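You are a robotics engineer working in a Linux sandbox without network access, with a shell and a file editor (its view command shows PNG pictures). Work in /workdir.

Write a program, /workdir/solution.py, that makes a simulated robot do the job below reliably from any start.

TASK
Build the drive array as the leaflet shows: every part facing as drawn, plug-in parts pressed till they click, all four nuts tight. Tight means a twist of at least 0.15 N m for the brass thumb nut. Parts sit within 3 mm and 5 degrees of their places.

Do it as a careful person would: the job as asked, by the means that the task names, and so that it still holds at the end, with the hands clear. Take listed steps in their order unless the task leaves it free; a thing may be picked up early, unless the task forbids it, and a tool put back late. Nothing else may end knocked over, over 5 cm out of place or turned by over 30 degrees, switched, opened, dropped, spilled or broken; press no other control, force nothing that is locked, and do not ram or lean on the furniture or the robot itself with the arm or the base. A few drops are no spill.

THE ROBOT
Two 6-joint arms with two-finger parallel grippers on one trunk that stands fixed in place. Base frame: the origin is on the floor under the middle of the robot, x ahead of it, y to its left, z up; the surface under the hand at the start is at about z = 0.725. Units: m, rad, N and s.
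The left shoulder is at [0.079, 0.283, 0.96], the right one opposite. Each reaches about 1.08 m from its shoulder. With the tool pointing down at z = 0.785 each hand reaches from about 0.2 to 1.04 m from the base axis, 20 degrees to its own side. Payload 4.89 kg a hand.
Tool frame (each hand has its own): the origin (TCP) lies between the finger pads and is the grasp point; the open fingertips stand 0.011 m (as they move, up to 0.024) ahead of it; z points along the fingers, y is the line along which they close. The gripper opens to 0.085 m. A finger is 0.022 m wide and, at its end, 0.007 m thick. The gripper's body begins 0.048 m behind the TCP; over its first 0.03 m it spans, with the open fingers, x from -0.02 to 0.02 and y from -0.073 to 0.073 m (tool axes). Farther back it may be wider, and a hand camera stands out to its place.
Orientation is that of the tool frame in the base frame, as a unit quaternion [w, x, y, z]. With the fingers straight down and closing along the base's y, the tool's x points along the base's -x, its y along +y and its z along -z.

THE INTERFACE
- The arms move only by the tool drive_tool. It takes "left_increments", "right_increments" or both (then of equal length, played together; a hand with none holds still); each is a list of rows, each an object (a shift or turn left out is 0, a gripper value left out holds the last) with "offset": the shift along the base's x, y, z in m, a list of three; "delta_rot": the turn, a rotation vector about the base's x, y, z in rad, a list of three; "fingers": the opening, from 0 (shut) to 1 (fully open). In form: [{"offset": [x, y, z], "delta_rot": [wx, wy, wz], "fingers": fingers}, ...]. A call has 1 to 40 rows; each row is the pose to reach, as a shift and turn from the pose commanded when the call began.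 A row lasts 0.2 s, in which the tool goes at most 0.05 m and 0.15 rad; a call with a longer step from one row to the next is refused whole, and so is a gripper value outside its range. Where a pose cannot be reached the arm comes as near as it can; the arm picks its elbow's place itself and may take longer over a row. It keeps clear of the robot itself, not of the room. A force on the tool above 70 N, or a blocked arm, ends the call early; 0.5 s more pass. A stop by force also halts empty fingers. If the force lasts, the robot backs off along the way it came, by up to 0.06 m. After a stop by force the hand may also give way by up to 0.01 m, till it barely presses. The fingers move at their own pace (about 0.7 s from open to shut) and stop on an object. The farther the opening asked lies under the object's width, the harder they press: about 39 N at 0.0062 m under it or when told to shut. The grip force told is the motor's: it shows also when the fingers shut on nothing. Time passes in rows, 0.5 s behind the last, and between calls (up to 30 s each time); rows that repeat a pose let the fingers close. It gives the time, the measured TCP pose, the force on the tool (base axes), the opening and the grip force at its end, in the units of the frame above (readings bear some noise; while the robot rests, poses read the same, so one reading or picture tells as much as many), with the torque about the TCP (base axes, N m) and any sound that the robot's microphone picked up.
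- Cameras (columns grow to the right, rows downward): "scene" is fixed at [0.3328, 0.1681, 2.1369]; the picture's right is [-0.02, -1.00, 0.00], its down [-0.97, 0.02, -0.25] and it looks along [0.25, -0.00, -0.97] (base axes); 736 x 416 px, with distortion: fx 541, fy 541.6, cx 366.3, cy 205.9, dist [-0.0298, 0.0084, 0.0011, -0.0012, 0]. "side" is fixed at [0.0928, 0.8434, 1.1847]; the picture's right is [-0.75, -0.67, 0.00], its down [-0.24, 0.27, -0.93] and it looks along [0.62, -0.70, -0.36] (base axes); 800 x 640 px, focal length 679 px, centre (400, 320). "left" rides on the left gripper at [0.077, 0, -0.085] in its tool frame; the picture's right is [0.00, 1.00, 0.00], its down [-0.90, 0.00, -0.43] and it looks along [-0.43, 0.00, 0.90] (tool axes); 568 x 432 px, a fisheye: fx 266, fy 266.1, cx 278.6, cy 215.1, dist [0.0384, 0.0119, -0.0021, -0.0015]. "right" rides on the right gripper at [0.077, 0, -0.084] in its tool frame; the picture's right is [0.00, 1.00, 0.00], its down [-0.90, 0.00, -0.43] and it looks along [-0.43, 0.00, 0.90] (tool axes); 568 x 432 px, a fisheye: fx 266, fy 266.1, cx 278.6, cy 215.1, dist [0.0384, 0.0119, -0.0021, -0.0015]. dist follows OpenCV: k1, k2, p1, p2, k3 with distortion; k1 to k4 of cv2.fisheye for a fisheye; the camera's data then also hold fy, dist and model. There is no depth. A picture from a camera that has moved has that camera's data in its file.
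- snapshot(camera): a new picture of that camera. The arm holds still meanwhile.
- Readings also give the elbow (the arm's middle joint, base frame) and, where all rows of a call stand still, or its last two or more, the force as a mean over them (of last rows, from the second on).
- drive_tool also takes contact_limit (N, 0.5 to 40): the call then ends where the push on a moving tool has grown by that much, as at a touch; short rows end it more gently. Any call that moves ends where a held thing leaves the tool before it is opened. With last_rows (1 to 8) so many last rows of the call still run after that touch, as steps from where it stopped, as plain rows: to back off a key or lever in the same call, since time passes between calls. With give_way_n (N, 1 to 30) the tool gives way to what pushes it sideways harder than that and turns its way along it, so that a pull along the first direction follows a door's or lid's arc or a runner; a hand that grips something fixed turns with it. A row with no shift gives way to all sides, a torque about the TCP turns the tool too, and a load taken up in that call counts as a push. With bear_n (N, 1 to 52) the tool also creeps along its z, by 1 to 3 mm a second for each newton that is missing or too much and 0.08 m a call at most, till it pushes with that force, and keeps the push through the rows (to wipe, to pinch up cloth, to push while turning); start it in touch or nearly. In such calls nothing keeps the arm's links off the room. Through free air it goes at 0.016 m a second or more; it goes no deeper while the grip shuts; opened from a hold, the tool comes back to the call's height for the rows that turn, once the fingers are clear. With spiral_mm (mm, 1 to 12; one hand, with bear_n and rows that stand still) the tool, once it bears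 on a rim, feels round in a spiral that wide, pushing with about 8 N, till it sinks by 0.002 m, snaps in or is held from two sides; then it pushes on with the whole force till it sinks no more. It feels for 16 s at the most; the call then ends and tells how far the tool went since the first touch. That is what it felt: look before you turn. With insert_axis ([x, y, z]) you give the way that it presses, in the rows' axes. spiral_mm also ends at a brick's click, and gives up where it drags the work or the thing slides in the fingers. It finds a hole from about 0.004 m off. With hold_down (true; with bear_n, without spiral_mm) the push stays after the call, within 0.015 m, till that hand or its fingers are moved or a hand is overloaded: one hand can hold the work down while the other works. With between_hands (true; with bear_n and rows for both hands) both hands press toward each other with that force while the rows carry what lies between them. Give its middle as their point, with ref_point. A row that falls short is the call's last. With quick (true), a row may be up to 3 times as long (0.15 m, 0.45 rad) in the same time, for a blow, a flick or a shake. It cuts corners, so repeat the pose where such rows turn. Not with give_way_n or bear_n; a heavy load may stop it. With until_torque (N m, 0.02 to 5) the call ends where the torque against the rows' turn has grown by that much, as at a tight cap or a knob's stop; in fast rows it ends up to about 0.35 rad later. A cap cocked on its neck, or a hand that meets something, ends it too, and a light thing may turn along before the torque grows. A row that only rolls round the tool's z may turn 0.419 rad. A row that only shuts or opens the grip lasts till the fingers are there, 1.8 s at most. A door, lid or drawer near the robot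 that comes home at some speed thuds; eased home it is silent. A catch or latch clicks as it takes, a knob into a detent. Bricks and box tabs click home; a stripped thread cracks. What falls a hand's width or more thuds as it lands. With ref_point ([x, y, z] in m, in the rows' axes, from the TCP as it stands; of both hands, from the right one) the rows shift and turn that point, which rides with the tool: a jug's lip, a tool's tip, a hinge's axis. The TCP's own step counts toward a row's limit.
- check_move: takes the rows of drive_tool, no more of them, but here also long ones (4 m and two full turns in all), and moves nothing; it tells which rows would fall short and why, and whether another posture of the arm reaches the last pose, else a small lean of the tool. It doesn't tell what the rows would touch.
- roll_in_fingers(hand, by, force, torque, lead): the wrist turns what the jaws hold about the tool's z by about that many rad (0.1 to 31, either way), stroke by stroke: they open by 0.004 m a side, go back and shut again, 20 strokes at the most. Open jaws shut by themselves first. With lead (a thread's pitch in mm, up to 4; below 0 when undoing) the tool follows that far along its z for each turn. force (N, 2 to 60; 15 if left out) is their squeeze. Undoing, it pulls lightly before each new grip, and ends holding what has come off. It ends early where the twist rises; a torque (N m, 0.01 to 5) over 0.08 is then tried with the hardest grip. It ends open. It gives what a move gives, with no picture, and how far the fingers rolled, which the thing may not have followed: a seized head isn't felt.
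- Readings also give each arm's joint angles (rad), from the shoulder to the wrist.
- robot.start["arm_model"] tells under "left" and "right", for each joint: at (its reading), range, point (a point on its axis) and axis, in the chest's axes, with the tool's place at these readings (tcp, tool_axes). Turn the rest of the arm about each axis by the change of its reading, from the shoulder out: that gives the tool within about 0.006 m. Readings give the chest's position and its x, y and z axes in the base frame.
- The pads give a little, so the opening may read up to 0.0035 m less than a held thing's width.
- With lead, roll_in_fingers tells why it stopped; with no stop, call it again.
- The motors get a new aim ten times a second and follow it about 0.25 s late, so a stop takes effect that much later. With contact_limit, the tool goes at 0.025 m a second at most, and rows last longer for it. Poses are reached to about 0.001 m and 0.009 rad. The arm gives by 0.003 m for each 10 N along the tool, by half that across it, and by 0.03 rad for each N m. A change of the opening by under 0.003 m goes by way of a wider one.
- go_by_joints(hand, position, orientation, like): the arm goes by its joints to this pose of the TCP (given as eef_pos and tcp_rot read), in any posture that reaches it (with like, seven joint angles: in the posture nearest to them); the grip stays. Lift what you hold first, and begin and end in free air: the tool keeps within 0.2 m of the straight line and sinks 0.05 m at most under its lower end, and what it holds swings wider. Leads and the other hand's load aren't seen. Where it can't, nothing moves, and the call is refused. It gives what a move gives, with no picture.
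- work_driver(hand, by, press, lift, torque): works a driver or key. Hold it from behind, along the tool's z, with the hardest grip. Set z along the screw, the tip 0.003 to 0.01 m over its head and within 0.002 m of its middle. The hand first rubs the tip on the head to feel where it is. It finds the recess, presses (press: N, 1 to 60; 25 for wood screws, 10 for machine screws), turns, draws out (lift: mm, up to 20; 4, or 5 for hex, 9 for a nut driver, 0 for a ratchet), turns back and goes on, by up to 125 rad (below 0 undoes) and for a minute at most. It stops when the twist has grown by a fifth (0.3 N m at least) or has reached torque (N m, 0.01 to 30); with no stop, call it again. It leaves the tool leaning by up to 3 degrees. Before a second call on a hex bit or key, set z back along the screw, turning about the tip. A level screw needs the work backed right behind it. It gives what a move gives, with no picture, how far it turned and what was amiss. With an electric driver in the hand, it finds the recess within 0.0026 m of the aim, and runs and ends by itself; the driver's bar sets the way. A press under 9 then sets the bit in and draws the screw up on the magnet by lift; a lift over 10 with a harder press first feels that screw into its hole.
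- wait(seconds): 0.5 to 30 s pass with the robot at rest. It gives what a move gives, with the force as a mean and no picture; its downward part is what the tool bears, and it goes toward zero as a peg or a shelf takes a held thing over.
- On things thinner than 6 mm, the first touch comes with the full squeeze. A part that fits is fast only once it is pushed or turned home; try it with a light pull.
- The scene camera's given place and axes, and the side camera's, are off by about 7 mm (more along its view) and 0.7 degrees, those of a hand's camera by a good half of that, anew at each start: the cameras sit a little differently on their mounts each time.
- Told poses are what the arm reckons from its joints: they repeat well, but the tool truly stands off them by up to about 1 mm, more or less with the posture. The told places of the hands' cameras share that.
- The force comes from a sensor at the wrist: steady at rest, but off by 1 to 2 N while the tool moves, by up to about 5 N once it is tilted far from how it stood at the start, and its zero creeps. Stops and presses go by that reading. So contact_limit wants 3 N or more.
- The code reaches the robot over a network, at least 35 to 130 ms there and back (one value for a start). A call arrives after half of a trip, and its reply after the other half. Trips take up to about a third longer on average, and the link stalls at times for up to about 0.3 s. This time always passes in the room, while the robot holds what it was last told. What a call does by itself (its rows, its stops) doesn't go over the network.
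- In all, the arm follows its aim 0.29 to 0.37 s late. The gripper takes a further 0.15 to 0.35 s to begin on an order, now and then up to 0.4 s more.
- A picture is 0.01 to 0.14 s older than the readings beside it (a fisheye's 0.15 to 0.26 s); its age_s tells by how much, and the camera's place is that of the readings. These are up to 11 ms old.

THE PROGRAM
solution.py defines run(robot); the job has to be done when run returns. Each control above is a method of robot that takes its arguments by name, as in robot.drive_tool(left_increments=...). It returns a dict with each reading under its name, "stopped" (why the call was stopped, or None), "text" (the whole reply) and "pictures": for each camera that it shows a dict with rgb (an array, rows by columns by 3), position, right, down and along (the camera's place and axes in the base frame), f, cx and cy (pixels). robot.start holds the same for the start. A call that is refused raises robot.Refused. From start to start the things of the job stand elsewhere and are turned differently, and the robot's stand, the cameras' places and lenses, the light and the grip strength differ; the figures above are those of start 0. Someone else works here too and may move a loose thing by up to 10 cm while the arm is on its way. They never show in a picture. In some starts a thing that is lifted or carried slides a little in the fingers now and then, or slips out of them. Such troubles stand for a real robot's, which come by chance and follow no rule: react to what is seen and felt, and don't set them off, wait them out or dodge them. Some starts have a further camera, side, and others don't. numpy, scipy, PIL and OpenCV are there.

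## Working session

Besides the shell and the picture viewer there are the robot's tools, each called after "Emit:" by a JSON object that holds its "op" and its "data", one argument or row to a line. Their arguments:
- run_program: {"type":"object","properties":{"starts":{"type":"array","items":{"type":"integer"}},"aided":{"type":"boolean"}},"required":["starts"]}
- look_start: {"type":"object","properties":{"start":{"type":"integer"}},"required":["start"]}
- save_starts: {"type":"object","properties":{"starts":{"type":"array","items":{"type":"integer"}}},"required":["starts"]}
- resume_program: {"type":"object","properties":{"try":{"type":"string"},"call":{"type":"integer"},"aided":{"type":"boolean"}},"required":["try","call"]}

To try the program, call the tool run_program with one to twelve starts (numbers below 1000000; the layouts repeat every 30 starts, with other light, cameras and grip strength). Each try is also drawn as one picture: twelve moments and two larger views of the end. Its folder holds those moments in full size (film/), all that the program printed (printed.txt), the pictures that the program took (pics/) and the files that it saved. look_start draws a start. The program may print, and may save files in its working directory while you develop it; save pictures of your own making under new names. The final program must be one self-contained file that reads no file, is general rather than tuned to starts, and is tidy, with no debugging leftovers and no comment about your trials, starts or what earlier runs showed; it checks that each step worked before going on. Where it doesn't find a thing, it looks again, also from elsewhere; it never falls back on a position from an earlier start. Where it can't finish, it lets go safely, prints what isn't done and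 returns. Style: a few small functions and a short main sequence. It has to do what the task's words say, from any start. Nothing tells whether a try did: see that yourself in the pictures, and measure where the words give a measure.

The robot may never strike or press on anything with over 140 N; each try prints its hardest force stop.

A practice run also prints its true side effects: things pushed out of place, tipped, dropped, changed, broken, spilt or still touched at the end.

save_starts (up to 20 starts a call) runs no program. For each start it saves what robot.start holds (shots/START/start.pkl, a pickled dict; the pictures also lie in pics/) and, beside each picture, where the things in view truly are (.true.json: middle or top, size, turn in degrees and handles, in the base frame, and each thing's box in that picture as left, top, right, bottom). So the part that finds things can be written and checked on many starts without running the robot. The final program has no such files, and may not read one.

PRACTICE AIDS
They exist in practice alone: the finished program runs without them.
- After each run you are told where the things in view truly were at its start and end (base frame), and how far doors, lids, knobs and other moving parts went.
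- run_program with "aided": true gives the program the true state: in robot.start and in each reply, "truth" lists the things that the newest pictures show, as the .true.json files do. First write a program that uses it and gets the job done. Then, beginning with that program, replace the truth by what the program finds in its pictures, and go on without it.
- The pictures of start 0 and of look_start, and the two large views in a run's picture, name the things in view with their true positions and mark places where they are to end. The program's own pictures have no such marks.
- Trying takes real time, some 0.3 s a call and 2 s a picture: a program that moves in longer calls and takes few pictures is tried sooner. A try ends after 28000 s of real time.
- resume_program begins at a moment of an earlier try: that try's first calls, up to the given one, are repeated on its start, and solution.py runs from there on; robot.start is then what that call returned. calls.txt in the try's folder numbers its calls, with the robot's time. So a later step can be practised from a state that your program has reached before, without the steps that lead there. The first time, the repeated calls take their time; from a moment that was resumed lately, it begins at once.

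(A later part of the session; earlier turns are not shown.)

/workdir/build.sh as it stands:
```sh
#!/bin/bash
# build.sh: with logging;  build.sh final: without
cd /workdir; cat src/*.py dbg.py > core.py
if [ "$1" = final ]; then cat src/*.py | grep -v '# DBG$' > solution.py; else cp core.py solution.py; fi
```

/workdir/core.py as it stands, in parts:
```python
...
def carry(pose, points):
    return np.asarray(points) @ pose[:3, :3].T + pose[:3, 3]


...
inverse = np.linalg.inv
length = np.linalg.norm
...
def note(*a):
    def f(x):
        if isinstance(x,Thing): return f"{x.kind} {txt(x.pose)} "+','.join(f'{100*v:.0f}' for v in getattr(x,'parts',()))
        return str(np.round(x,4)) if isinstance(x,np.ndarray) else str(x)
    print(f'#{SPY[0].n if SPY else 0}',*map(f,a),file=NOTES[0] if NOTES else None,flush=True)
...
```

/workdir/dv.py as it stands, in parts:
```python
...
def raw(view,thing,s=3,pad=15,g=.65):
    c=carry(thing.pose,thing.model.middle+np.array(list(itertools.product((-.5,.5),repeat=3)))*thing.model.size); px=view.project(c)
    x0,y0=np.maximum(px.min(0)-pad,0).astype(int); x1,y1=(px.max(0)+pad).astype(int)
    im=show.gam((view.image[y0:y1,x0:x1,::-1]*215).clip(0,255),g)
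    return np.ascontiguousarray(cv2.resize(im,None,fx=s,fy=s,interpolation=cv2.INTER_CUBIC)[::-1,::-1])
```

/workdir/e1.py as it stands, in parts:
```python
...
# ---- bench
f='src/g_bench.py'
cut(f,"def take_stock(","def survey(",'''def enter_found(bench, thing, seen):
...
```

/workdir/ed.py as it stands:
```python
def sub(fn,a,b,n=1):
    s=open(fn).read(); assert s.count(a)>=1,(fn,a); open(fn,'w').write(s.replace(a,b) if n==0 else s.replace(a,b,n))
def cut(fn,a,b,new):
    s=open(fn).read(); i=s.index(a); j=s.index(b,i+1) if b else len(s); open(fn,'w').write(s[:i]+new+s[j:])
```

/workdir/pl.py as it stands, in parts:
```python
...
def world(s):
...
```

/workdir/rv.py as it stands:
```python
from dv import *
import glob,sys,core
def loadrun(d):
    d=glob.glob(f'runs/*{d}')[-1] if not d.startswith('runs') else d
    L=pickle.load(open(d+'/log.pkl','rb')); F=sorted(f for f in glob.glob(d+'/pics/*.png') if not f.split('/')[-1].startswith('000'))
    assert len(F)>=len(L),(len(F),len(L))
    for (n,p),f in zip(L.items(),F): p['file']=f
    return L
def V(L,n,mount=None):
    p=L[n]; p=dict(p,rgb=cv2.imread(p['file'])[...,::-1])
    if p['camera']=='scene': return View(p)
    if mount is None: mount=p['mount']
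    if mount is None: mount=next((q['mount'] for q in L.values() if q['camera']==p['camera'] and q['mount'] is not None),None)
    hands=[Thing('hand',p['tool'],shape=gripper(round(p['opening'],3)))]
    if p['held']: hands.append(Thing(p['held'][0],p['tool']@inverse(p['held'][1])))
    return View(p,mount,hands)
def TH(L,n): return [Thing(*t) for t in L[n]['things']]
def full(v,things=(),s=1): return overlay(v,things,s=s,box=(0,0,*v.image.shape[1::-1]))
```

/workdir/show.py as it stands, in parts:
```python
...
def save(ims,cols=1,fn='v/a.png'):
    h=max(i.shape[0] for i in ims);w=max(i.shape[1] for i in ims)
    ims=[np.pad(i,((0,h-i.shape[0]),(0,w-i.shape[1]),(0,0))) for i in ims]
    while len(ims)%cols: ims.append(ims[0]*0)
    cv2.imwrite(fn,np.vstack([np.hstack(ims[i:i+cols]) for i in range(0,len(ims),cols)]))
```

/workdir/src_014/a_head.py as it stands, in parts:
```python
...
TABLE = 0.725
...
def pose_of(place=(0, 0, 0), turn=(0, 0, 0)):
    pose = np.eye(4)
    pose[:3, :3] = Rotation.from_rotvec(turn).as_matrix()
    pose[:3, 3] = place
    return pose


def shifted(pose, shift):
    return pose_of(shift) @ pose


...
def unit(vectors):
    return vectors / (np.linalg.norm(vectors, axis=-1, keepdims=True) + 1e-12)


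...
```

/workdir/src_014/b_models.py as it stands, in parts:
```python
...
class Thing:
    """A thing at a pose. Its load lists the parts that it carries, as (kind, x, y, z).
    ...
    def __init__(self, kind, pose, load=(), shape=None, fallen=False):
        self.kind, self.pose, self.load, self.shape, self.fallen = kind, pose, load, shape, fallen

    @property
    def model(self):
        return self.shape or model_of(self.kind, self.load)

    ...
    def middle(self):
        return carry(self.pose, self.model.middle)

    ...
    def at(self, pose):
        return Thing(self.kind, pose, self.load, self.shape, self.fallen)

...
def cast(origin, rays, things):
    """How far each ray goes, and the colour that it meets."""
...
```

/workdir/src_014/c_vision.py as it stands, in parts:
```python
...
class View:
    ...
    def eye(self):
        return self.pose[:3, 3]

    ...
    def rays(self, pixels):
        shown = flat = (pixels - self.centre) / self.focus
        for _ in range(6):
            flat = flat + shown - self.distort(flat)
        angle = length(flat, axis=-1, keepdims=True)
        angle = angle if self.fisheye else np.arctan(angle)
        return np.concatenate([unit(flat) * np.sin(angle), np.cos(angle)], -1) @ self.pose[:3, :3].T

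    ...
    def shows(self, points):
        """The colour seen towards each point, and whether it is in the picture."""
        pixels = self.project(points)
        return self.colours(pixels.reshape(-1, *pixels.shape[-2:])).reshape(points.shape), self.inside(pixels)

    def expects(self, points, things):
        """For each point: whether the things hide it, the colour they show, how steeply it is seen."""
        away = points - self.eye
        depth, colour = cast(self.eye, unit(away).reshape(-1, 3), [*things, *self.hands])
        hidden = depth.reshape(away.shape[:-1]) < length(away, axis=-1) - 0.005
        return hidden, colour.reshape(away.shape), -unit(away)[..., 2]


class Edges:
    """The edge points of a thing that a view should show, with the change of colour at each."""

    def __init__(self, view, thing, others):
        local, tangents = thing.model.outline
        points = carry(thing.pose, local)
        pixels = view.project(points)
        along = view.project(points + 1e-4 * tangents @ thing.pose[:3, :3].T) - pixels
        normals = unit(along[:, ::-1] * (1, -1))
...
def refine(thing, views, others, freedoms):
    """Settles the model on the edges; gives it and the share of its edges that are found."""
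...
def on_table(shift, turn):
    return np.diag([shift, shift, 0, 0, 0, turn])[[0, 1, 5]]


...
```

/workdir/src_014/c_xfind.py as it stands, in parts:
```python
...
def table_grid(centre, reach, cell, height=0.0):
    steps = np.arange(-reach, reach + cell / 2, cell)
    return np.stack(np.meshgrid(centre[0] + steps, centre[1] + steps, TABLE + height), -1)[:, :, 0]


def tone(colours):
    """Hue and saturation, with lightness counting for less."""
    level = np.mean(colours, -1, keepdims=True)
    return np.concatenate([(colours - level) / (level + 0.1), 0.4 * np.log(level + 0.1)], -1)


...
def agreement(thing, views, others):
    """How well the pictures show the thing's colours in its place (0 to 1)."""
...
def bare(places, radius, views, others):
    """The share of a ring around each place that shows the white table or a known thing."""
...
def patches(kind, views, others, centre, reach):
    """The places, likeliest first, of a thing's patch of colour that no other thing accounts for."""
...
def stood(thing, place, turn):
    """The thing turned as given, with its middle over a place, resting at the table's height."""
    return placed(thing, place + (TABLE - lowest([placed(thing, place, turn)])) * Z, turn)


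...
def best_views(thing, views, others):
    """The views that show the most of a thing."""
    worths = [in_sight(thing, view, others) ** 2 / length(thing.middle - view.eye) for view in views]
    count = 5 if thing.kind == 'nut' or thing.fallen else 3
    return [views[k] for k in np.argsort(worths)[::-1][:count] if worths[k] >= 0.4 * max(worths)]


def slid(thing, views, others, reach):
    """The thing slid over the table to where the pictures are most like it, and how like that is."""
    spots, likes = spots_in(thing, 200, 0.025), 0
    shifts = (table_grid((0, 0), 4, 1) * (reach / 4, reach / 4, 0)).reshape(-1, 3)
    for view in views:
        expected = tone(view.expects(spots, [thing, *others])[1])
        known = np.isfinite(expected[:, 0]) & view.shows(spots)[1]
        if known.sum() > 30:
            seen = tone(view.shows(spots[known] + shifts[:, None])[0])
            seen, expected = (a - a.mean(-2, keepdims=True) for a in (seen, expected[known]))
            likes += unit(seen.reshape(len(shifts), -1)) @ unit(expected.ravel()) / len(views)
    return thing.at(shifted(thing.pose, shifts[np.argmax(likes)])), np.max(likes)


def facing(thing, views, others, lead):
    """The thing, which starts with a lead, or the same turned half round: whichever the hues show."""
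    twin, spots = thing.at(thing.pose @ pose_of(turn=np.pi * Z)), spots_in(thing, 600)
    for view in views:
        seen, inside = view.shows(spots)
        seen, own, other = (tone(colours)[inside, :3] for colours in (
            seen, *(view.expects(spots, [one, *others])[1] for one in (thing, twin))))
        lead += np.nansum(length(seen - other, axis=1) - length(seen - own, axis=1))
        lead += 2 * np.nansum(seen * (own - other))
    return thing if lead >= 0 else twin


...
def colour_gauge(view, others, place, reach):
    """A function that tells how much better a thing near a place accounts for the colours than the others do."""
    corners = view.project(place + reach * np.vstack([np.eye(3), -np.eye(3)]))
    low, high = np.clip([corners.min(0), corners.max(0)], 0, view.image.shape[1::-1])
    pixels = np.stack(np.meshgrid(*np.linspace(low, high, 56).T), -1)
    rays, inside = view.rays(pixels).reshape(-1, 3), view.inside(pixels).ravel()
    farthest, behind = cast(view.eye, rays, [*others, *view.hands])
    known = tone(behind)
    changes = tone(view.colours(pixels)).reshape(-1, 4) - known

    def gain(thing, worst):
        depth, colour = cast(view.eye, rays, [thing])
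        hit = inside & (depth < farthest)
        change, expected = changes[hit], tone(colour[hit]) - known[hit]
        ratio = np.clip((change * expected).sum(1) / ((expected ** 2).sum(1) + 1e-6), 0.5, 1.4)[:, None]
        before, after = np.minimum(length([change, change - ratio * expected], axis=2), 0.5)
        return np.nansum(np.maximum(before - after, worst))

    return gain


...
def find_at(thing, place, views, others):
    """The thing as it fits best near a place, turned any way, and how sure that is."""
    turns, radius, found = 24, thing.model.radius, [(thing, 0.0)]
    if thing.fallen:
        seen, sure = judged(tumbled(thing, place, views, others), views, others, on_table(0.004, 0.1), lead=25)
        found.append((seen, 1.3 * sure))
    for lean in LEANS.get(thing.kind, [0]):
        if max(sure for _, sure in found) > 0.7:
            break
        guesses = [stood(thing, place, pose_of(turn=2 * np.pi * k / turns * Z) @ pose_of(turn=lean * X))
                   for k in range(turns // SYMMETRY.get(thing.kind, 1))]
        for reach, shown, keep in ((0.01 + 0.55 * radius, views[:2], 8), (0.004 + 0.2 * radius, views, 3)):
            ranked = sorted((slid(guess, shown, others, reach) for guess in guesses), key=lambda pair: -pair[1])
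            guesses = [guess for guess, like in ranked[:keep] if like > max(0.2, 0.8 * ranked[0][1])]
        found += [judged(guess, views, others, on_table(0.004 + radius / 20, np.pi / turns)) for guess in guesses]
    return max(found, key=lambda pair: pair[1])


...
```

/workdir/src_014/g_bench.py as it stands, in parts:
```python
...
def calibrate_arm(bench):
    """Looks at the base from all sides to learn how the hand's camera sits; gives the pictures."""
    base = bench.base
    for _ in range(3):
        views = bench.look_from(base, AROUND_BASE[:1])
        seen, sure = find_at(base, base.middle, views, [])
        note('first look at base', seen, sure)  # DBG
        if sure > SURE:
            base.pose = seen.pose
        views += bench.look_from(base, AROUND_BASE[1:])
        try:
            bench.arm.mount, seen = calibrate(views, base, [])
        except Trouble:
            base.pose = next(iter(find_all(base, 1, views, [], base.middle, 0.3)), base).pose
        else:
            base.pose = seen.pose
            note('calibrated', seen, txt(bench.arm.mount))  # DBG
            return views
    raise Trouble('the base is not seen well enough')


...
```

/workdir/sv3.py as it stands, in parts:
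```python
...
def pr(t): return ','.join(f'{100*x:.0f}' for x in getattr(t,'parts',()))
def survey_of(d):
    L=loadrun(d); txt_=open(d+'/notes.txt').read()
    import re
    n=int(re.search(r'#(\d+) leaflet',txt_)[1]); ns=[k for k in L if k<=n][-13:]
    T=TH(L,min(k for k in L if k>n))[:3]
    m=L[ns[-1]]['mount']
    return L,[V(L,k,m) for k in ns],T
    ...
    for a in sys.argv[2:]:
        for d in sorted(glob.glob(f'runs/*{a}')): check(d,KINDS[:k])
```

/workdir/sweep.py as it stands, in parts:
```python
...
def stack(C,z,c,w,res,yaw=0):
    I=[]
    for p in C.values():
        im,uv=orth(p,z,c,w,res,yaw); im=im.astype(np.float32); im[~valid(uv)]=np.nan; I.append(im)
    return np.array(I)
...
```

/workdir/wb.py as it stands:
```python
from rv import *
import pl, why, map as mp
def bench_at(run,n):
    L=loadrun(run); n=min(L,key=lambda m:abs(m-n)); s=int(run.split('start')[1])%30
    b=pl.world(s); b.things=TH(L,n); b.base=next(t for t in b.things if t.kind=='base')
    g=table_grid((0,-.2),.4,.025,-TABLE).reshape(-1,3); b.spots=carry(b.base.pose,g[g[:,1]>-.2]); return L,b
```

```bash
cd /workdir; export OMP_NUM_THREADS=1 OPENBLAS_NUM_THREADS=1; python - <<'E'
from ed import *
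f='src/c_xfind.py'
cut(f,'def slid(','def facing(','''def slid(thing, views, others):
    """The thing slid over the table to where the pictures are most like it, and how like that is."""
    cell, likes = thing.model.radius / 26, 0
    steps, rim = int(14 + 0.01 / cell), 2 * int(0.012 / cell) + 1
    wide = table_grid(thing.middle, (34 + steps) * cell, cell, thing.middle[2] - TABLE)
    near = wide[steps:-steps, steps:-steps]
    for view in views:
        covered = np.isfinite(cast(view.eye, unit(near - view.eye).reshape(-1, 3), [thing])[0])
        covered = cv2.dilate(np.uint8(covered.reshape(near.shape[:2])), np.ones((rim, rim))) > 0
        expected = np.ones(near.shape)
        expected[covered] = view.expects(near[covered], [thing, *others])[1]
        known = np.float32(covered & np.isfinite(expected[..., 0]) & view.shows(near)[1])
        if known.sum() > 200:
            seen, expected = (cv2.GaussianBlur(np.float32(tone(colours)), (0, 0), 1.2)
                              for colours in (view.shows(wide)[0], np.nan_to_num(expected, nan=0.4)))
            like = cv2.matchTemplate(seen, expected, cv2.TM_CCOEFF_NORMED, mask=known)
            likes += np.where(abs(like) <= 1, like, 0) / len(views)
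    row, column = np.subtract(divmod(np.argmax(likes), 2 * steps + 1), steps)
    return thing.at(shifted(thing.pose, cell * np.array([column, row, 0]))), np.max(likes)


''')
sub(f,'''        for reach, shown, keep in ((0.01 + 0.55 * radius, views[:2], 8), (0.004 + 0.2 * radius, views, 3)):
            ranked = sorted((slid(guess, shown, others, reach) for guess in guesses), key=lambda pair: -pair[1])''','''        for shown, keep in ((views[:2], 6), (views, 3)):
            ranked = sorted((slid(guess, shown, others) for guess in guesses), key=lambda pair: -pair[1])''')
E
./build.sh; (python sv3.py 7 '014_*' '012_*' > /tmp/a.txt 2>&1 & python sv3.py 7 '013_start22' 013_start33 013_start34 011_start136 011_start120 '013_start*[^234]' > /tmp/b.txt 2>&1; wait); cat /tmp/a.txt /tmp/b.txt
```

```text
Still running in the background as job /tmp/bash_jobs.1000/7028c1fad86b (pid 7839).
```

```bash
cat /tmp/a.txt /tmp/b.txt
```

```text
014:157 77s tray 70,81 | rack 56,69 | late 91,39 | sink 67,88 | tery 65,82 | fan 95,76 99,83 | nut 92,74 87,71 84,74 66,62
014:158 105s tray 65,84 | rack 57,68 | late 87,35 | sink 77,80 | tery 80,77 | fan 94,81 97,80 | nut 92,75 97,69 77,51 86,62
014:159 71s tray 62,79 | rack 61,61 | late 93,40 | sink 88,83 | tery 79,79 | fan 94,84 97,86 | nut 95,71 61,57 73,59 77,45
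014:160 109s tray 72,82 | rack 55,62 | late 88,60 | sink 80,87 | tery 86,85 | fan 100,95 99,85 | nut 89,75 84,72 88,75 70,59
014:161 70s tray 71,83 | rack 60,64 | late 92,46 | sink 71,90 | tery 75,82 | fan 98,88 94,92 | nut 90,75 91,72 70,49 73,50
014:163 79s tray 75,83 | rack 55,65 | late 88,45 | sink 86,88 | tery 73,73 | fan 93,89 96,94 | nut 94,76 89,75 94,70 95,71
013:22 132s tray 67,79 | rack 62,59 | late 67,35 [7:14,26] | sink 85,89 | tery 71,77 | fan 98,85 89,78 | nut 92,77 78,72 94,77 83,62
013:33 134s tray 68,80 | rack 56,63 | late 69,41 [7:5,21] | sink 88,85 | tery 85,74 | fan 98,79 92,83 | nut 82,72 82,60 79,50 71,44
013:34 76s tray 63,82 | rack 62,64 | late 66,50 | sink 77,80 | tery 79,72 | fan 88,84 98,83 | nut 78,74 80,71 81,75 71,45
011:136 66s tray 63,78 | rack 56,64 | late 91,47 | sink 82,72 | tery 71,77 | fan 99,88/**5mm-180d 98,84 | nut 94,76 91,74 98,73 86,56
011:120 133s tray 67,84 | rack 59,67 | late 83,29 [5:11,42] | sink 78,87 | tery 73,83 | fan 97,82 99,93 | nut 92,73 91,76 83,59 80,56
```

```bash
cd /workdir; export OMP_NUM_THREADS=1 OPENBLAS_NUM_THREADS=1; python - <<'E'
from ed import *
f='src/b_models.py'
sub(f,'''        self.kind, self.pose, self.load, self.shape, self.fallen = kind, pose, load, shape, fallen
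''','''        self.kind, self.pose, self.load, self.shape, self.fallen = kind, pose, load, shape, fallen
        self.album = []  # views of it without a load, each with the pose that it then had
''')
f='src/c_vision.py'
cut(f,'    def expects(','class Edges','''    def meets(self, rays, things):
        """How far each ray goes, and the colour that it meets: as in a thing's album, where that shows it."""
        depth, colour = cast(self.eye, rays, [*things, *self.hands])
        for thing in (thing for thing in things if thing.album):
            unloaded, into = Thing(thing.kind, thing.pose), inverse(thing.pose)
            todo = np.flatnonzero(np.isfinite(depth) & (cast(self.eye, rays, [unloaded])[0] == depth))
            for view, then in sorted(thing.album, key=lambda old: length(old[0].eye - carry(old[1] @ into, self.eye))):
                if todo.size:
                    points = carry(then @ into, self.eye + rays[todo] * depth[todo, None])
                    seen, inside = view.shows(points)
                    shown = inside & ~view.expects(points, [unloaded.at(then)])[0]
                    colour[todo[shown]], todo = seen[shown], todo[~shown]
        return depth, colour

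    def expects(self, points, things):
        """For each point: whether the things hide it, the colour they show, how steeply it is seen."""
        away = points - self.eye
        depth, colour = self.meets(unit(away).reshape(-1, 3), things)
        hidden = depth.reshape(away.shape[:-1]) < length(away, axis=-1) - 0.005
        return hidden, colour.reshape(away.shape), -unit(away)[..., 2]


''')
f='src/c_xfind.py'
sub(f,"farthest, behind = cast(view.eye, rays, [*others, *view.hands])","farthest, behind = view.meets(rays, others)")
f='src/g_bench.py'
sub(f,'''            base.pose = seen.pose
            note('calibrated\'''','''            base.pose = seen.pose
            base.album += [(view, base.pose) for view in views]
            note('calibrated\'''')
E
cat >> rv.py <<'E'
def album(L,T):
    """attach the calibration views to the base in T"""
    ns=list(L); out=[]
    for i,n in enumerate(ns):
        if L[n]['camera']!='scene' and L[n]['mount'] is None:
            nxt=next(m for m in ns[i:] if L[m]['camera']!=L[n]['camera'] or L[m]['mount'] is not None)
            try: out.append((V(L,n),next(t[1] for t in L[nxt]['things'] if t[0]=='base')))
            except Exception: pass
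    out=[o for o in out if not np.allclose(o[0].pose,o[0].told)]
    next(t for t in T if t.kind=='base').album=out; return T
def render(v,T,box=None):
    h,w=v.image.shape[:2]; px=np.stack(np.meshgrid(np.arange(w),np.arange(h)),-1).reshape(-1,2).astype(float); out=[]
    for k in range(0,len(px),20000): out.append(v.meets(v.rays(px[k:k+20000]),T)[1])
    return np.vstack(out).reshape(h,w,3)
E
cat /tmp/a.txt /tmp/b.txt | tail -n +7 | cut -c1-200;  cp core.py /tmp/core_bak.py; ./build.sh; cat > t7.py <<'E'
from wb import *
import show,time
ims=[]
L=loadrun('014_start174'); ns=[219,221,223]; T=album(L,TH(L,219)); vs=[V(L,n) for n in ns]; print(len(T[0].album))
for v in vs: ims.append(raw(v,T[0],2,10))
for v in vs:
    im=v.image; v.image=np.float32(np.nan_to_num(render(v,T),nan=.5)); ims.append(raw(v,T[0],2,10)); v.image=im
show.save([cv2.resize(im,None,fx=560/max(im.shape),fy=560/max(im.shape)) for im in ims],3)
E
python t7.py
```

```text
014:165 76s tray 59,82 | rack 56,69 | late 87,56 | sink 79,87 | tery 57,72 | fan 94,83 82,90 | nut 90,78 75,61 76,69 75,49
013:22 132s tray 67,79 | rack 62,59 | late 67,35 [7:14,26] | sink 85,89 | tery 71,77 | fan 98,85 89,78 | nut 92,77 78,72 94,77 83,62
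013:33 134s tray 68,80 | rack 56,63 | late 69,41 [7:5,21] | sink 88,85 | tery 85,74 | fan 98,79 92,83 | nut 82,72 82,60 79,50 71,44
013:34 76s tray 63,82 | rack 62,64 | late 66,50 | sink 77,80 | tery 79,72 | fan 88,84 98,83 | nut 78,74 80,71 81,75 71,45
011:136 66s tray 63,78 | rack 56,64 | late 91,47 | sink 82,72 | tery 71,77 | fan 99,88/**5mm-180d 98,84 | nut 94,76 91,74 98,73 86,56
011:120 133s tray 67,84 | rack 59,67 | late 83,29 [5:11,42] | sink 78,87 | tery 73,83 | fan 97,82 99,93 | nut 92,73 91,76 83,59 80,56
7
```

View /workdir/v/a.png

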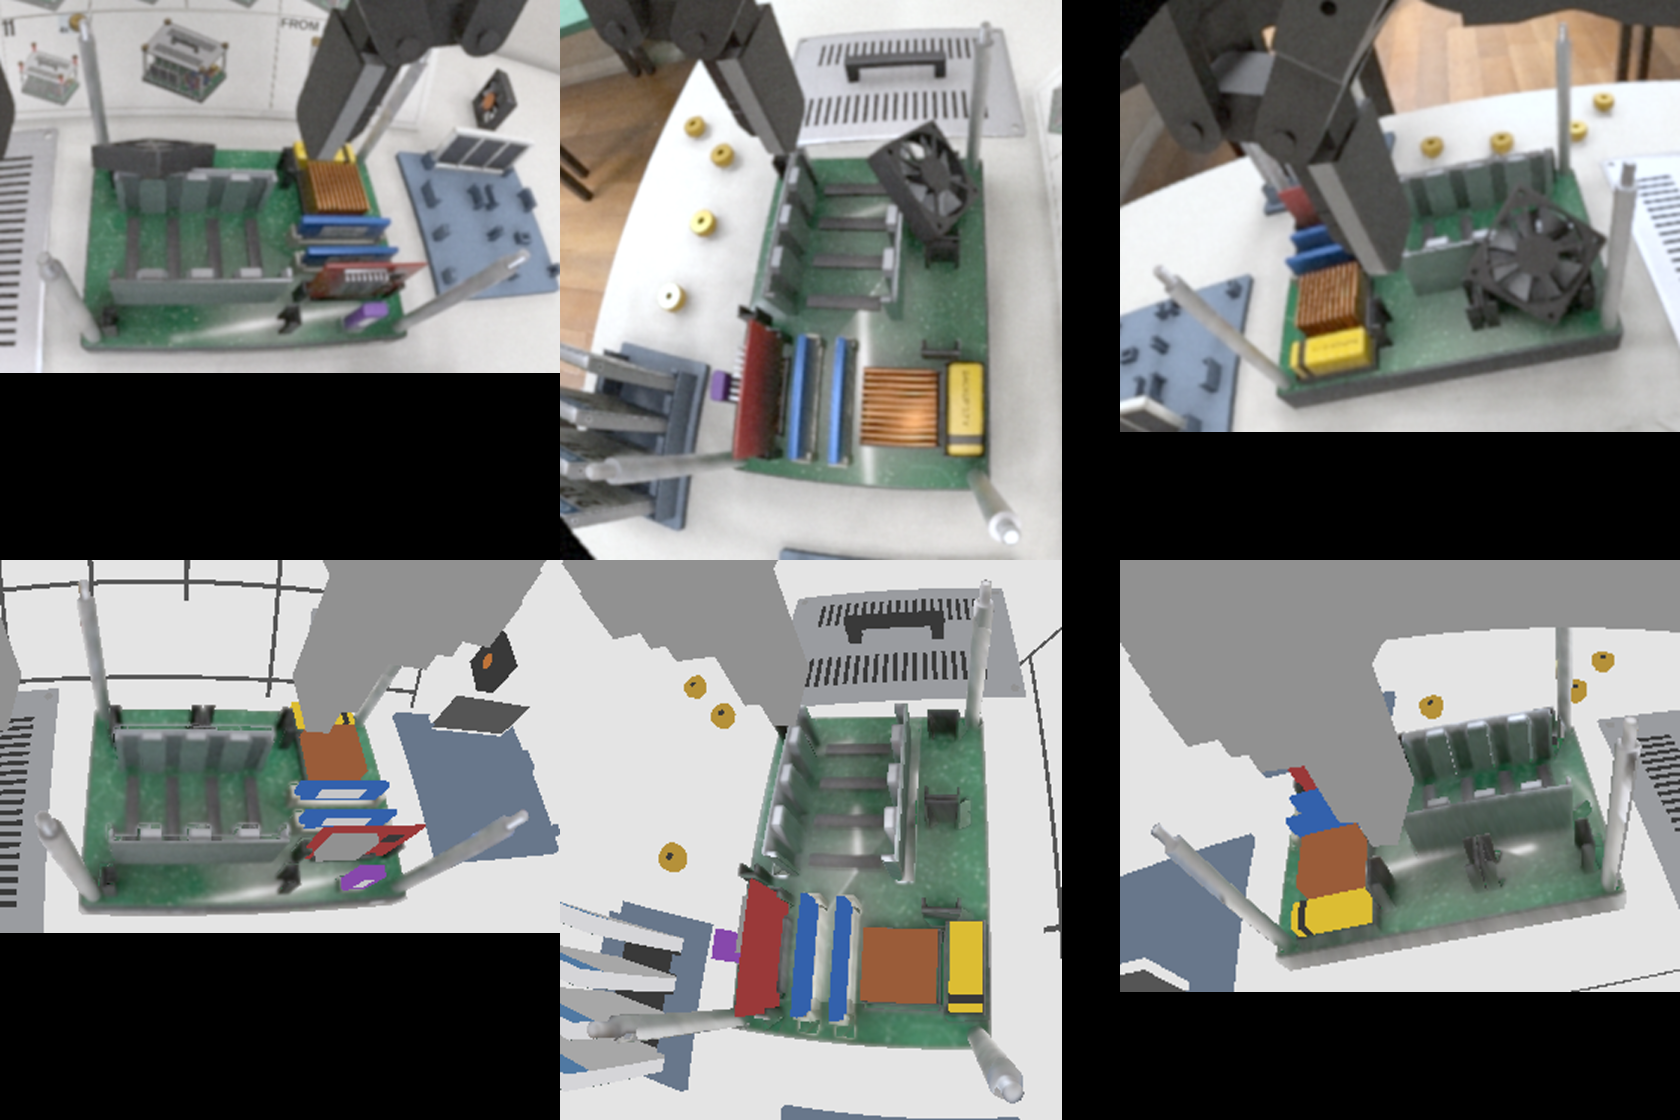

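```bash
cd /workdir; export OMP_NUM_THREADS=1 OPENBLAS_NUM_THREADS=1; grep "nut" runs/014_start174/notes.txt | head; python - <<'E'
from wb import *
print([np.round(t.middle*1000) for t in pl.world(24).things if t.kind=='nut'])
L=loadrun('014_start174'); T=TH(L,221); v=V(L,221); h,w=v.image.shape[:2]
show.save([full(V(L,n),T,1) for n in (221,*[n for n in L if n<30][-5:])],3)
E
```

```text
#50 found nut [621.7 420.1 725.1][0. 0. 0.] 94,77 true [-0.7 -1.1 -0.1] 68 tilt 0
#50 found nut [667.9 381.6 725.1][15.9 0.  0. ] 90,75 true [-0.  -0.6 -0.1] -12 tilt 0
#50 found nut [658.2 248.7 725.1][30. 0. 0.] 74,56 true [ 7.460e+01  1.097e+02 -1.000e-01] -26 tilt 0
#50 found nut [ 685.8 -366.1 725.1][-0. 0. 0.] 57,64 true [-1.790e+01  7.471e+02 -1.000e-01] 4 tilt 0
[array([621., 419., 732.]), array([668., 381., 732.])]
```

View /workdir/v/a.png

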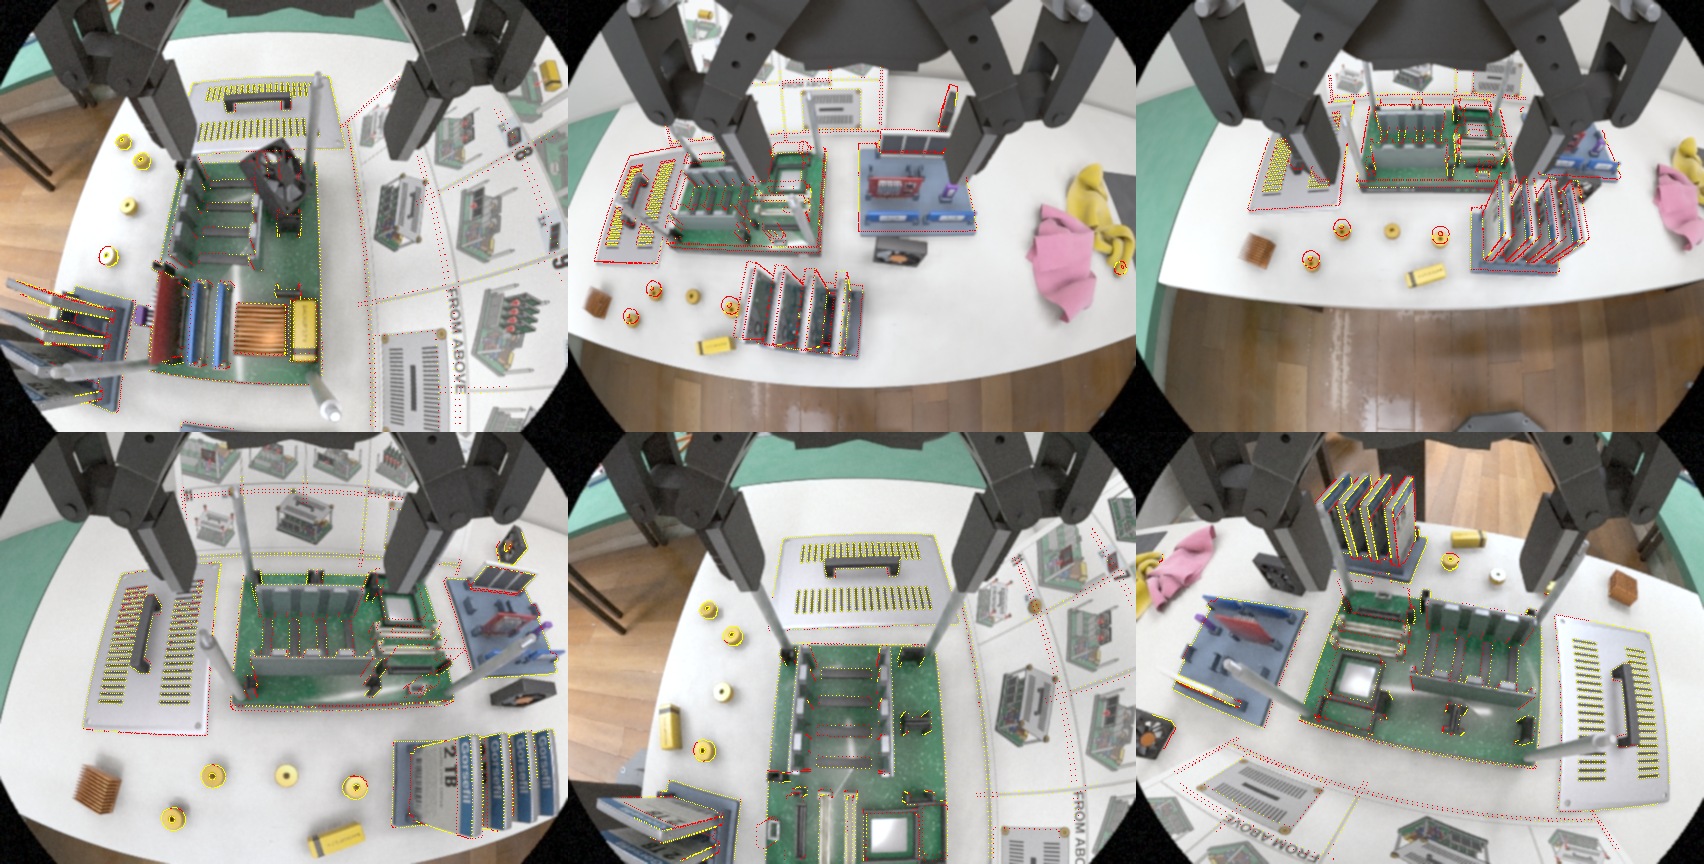

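```bash
cd /workdir; export OMP_NUM_THREADS=1 OPENBLAS_NUM_THREADS=1; cat /tmp/a.txt /tmp/b.txt | cut -c1-200 | grep -v ":1[56][0137-9] \|:22 \|:3[34] " ; cat > t9.py <<'E'
from sv3 import *
for a in sys.argv[1:]:
  for d in sorted(glob.glob(f'runs/*{a}')):
    L,Vs,T=survey_of(d); W=pl.world(int(d.split('start')[1])%30).things; T+=[w for w in W[3:] if w.kind!='nut']
    th=Thing('nut',np.eye(4)); o=[]
    for p in patches('nut',Vs,T,T[0].middle,.6)[:8]:
        vs=best_views(stood(th,p,np.eye(4)),Vs,T); one,sure=find_at(th,p,vs,T)
        if sure>.2:
            r=one.model.radius; m=one.middle[None]
            o.append(f"{np.rint(one.middle[:2]*1000).astype(int)} {sure:.2f}({pr(one)}) b{bare(m,r+.015,Vs,T)[0]:.2f},{bare(m,r+.006,vs,T)[0]:.2f}")
    print(d[5:],' | '.join(o),flush=True)
E
python t9.py 014_start174 014_start159 014_start165 014_start157
```

```text
014:165 76s tray 59,82 | rack 56,69 | late 87,56 | sink 79,87 | tery 57,72 | fan 94,83 82,90 | nut 90,78 75,61 76,69 75,49
011:136 66s tray 63,78 | rack 56,64 | late 91,47 | sink 82,72 | tery 71,77 | fan 99,88/**5mm-180d 98,84 | nut 94,76 91,74 98,73 86,56
011:120 133s tray 67,84 | rack 59,67 | late 83,29 [5:11,42] | sink 78,87 | tery 73,83 | fan 97,82 99,93 | nut 92,73 91,76 83,59 80,56
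014_start174 [622 420] 0.82(94,77) b1.00,0.94 | [668 382] 0.78(90,75) b1.00,0.98 | [658 249] 0.55(74,56) b0.97,1.00 | [671 313] 0.38(64,35) b1.00,1.00 | [ 686 -366] 0.44(55,65) b0.55,0.55 | [ 862 -348] 0.30(32,91) b0.25,0.14
014_start159 [773 202] 0.80(95,71) b0.94,0.89 | [696  95] 0.46(61,57) b0.86,0.80 | [702  49] 0.56(73,59) b0.93,0.94 | [643  72] 0.51(77,45) b1.00,0.93 | [ 685 -567] 0.43(55,62) b0.60,0.58 | [ 864 -549] 0.35(37,92) b0.27,0.11
014_start165 [717 615] 0.80(90,78) b1.00,0.93 | [603 244] 0.59(75,61) b1.00,1.00 | [600 497] 0.63(76,69) b0.91,0.95 | [604 319] 0.53(75,49) b1.00,1.00 | [ 707 -355] 0.37(47,60) b0.40,0.38
014_start157 [611 361] 0.79(92,74) b0.99,0.96 | [765 580] 0.73(87,71) b1.00,0.94 | [614 306] 0.72(84,74) b1.00,0.96 | [682 224] 0.52(66,62) b1.00,1.00 | [ 688 -470] 0.38(45,72) b0.56,0.54 | [ 864 -449] 0.22(23,91) b0.27,0.06
```

```bash
cd /workdir; export OMP_NUM_THREADS=1 OPENBLAS_NUM_THREADS=1; cat > t7.py <<'E'
from sv3 import *
for d,xy in (('014_start174',(.671,.313)),('014_start159',(.643,.072)),('014_start159',(.696,.095)),('014_start165',(.604,.319))):
    L,Vs,T=survey_of('runs/'+d); n=Thing('nut',pose_of((*xy,TABLE)))
    for v in best_views(n,Vs,T): 
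        print(np.round(v.shows(carry(n.pose,[[.007,0,.014],[0,.007,.014]]))[0].mean(0),2),round(agreement(n,[v],T),2),round(refine(n,[v],T,on_table(.002,.01))[1],2),'max',round(v.image.max(),2),end=' | ')
    print()
E
python t7.py
```

```text
[1.11 1.04 0.58] 0.48 0.7 max 1.24 | [0.94 0.74 0.29] 0.78 1.0 max 1.16 | [1.21 1.29 1.34] 0.12 0.42 max 1.46 | [1.21 1.28 0.97] 0.19 0.57 max 1.5 | [1.09 1.14 0.77] 0.17 0.49 max 1.29 | 
[1.1  0.87 0.33] 0.76 0.93 max 1.43 | [0.38 0.29 0.08] 0.51 1.0 max 1.25 | [0.43 0.33 0.08] 0.63 0.9 max 1.64 | [1.38 1.45 1.14] 0.19 0.57 max 1.77 | [1.32 1.4  1.02] 0.13 0.51 max 1.42 | 
[1.33 1.25 0.66] 0.34 0.16 max 1.43 | [0.55 0.42 0.12] 0.67 0.98 max 1.25 | [0.46 0.36 0.11] 0.61 0.81 max 1.64 | [1.05 0.88 0.36] 0.71 0.75 max 1.77 | [1.3  1.13 0.56] 0.5 0.56 max 1.42 | 
[1.15 0.98 0.45] 0.62 1.0 max 1.25 | [1.23 1.01 0.45] 0.63 0.85 max 1.33 | [1.02 0.83 0.36] 0.74 1.0 max 1.35 | [1.37 1.36 1.42] 0.23 0.51 max 1.44 | [1.32 1.31 1.33] 0.23 0.51 max 1.41 | 
```

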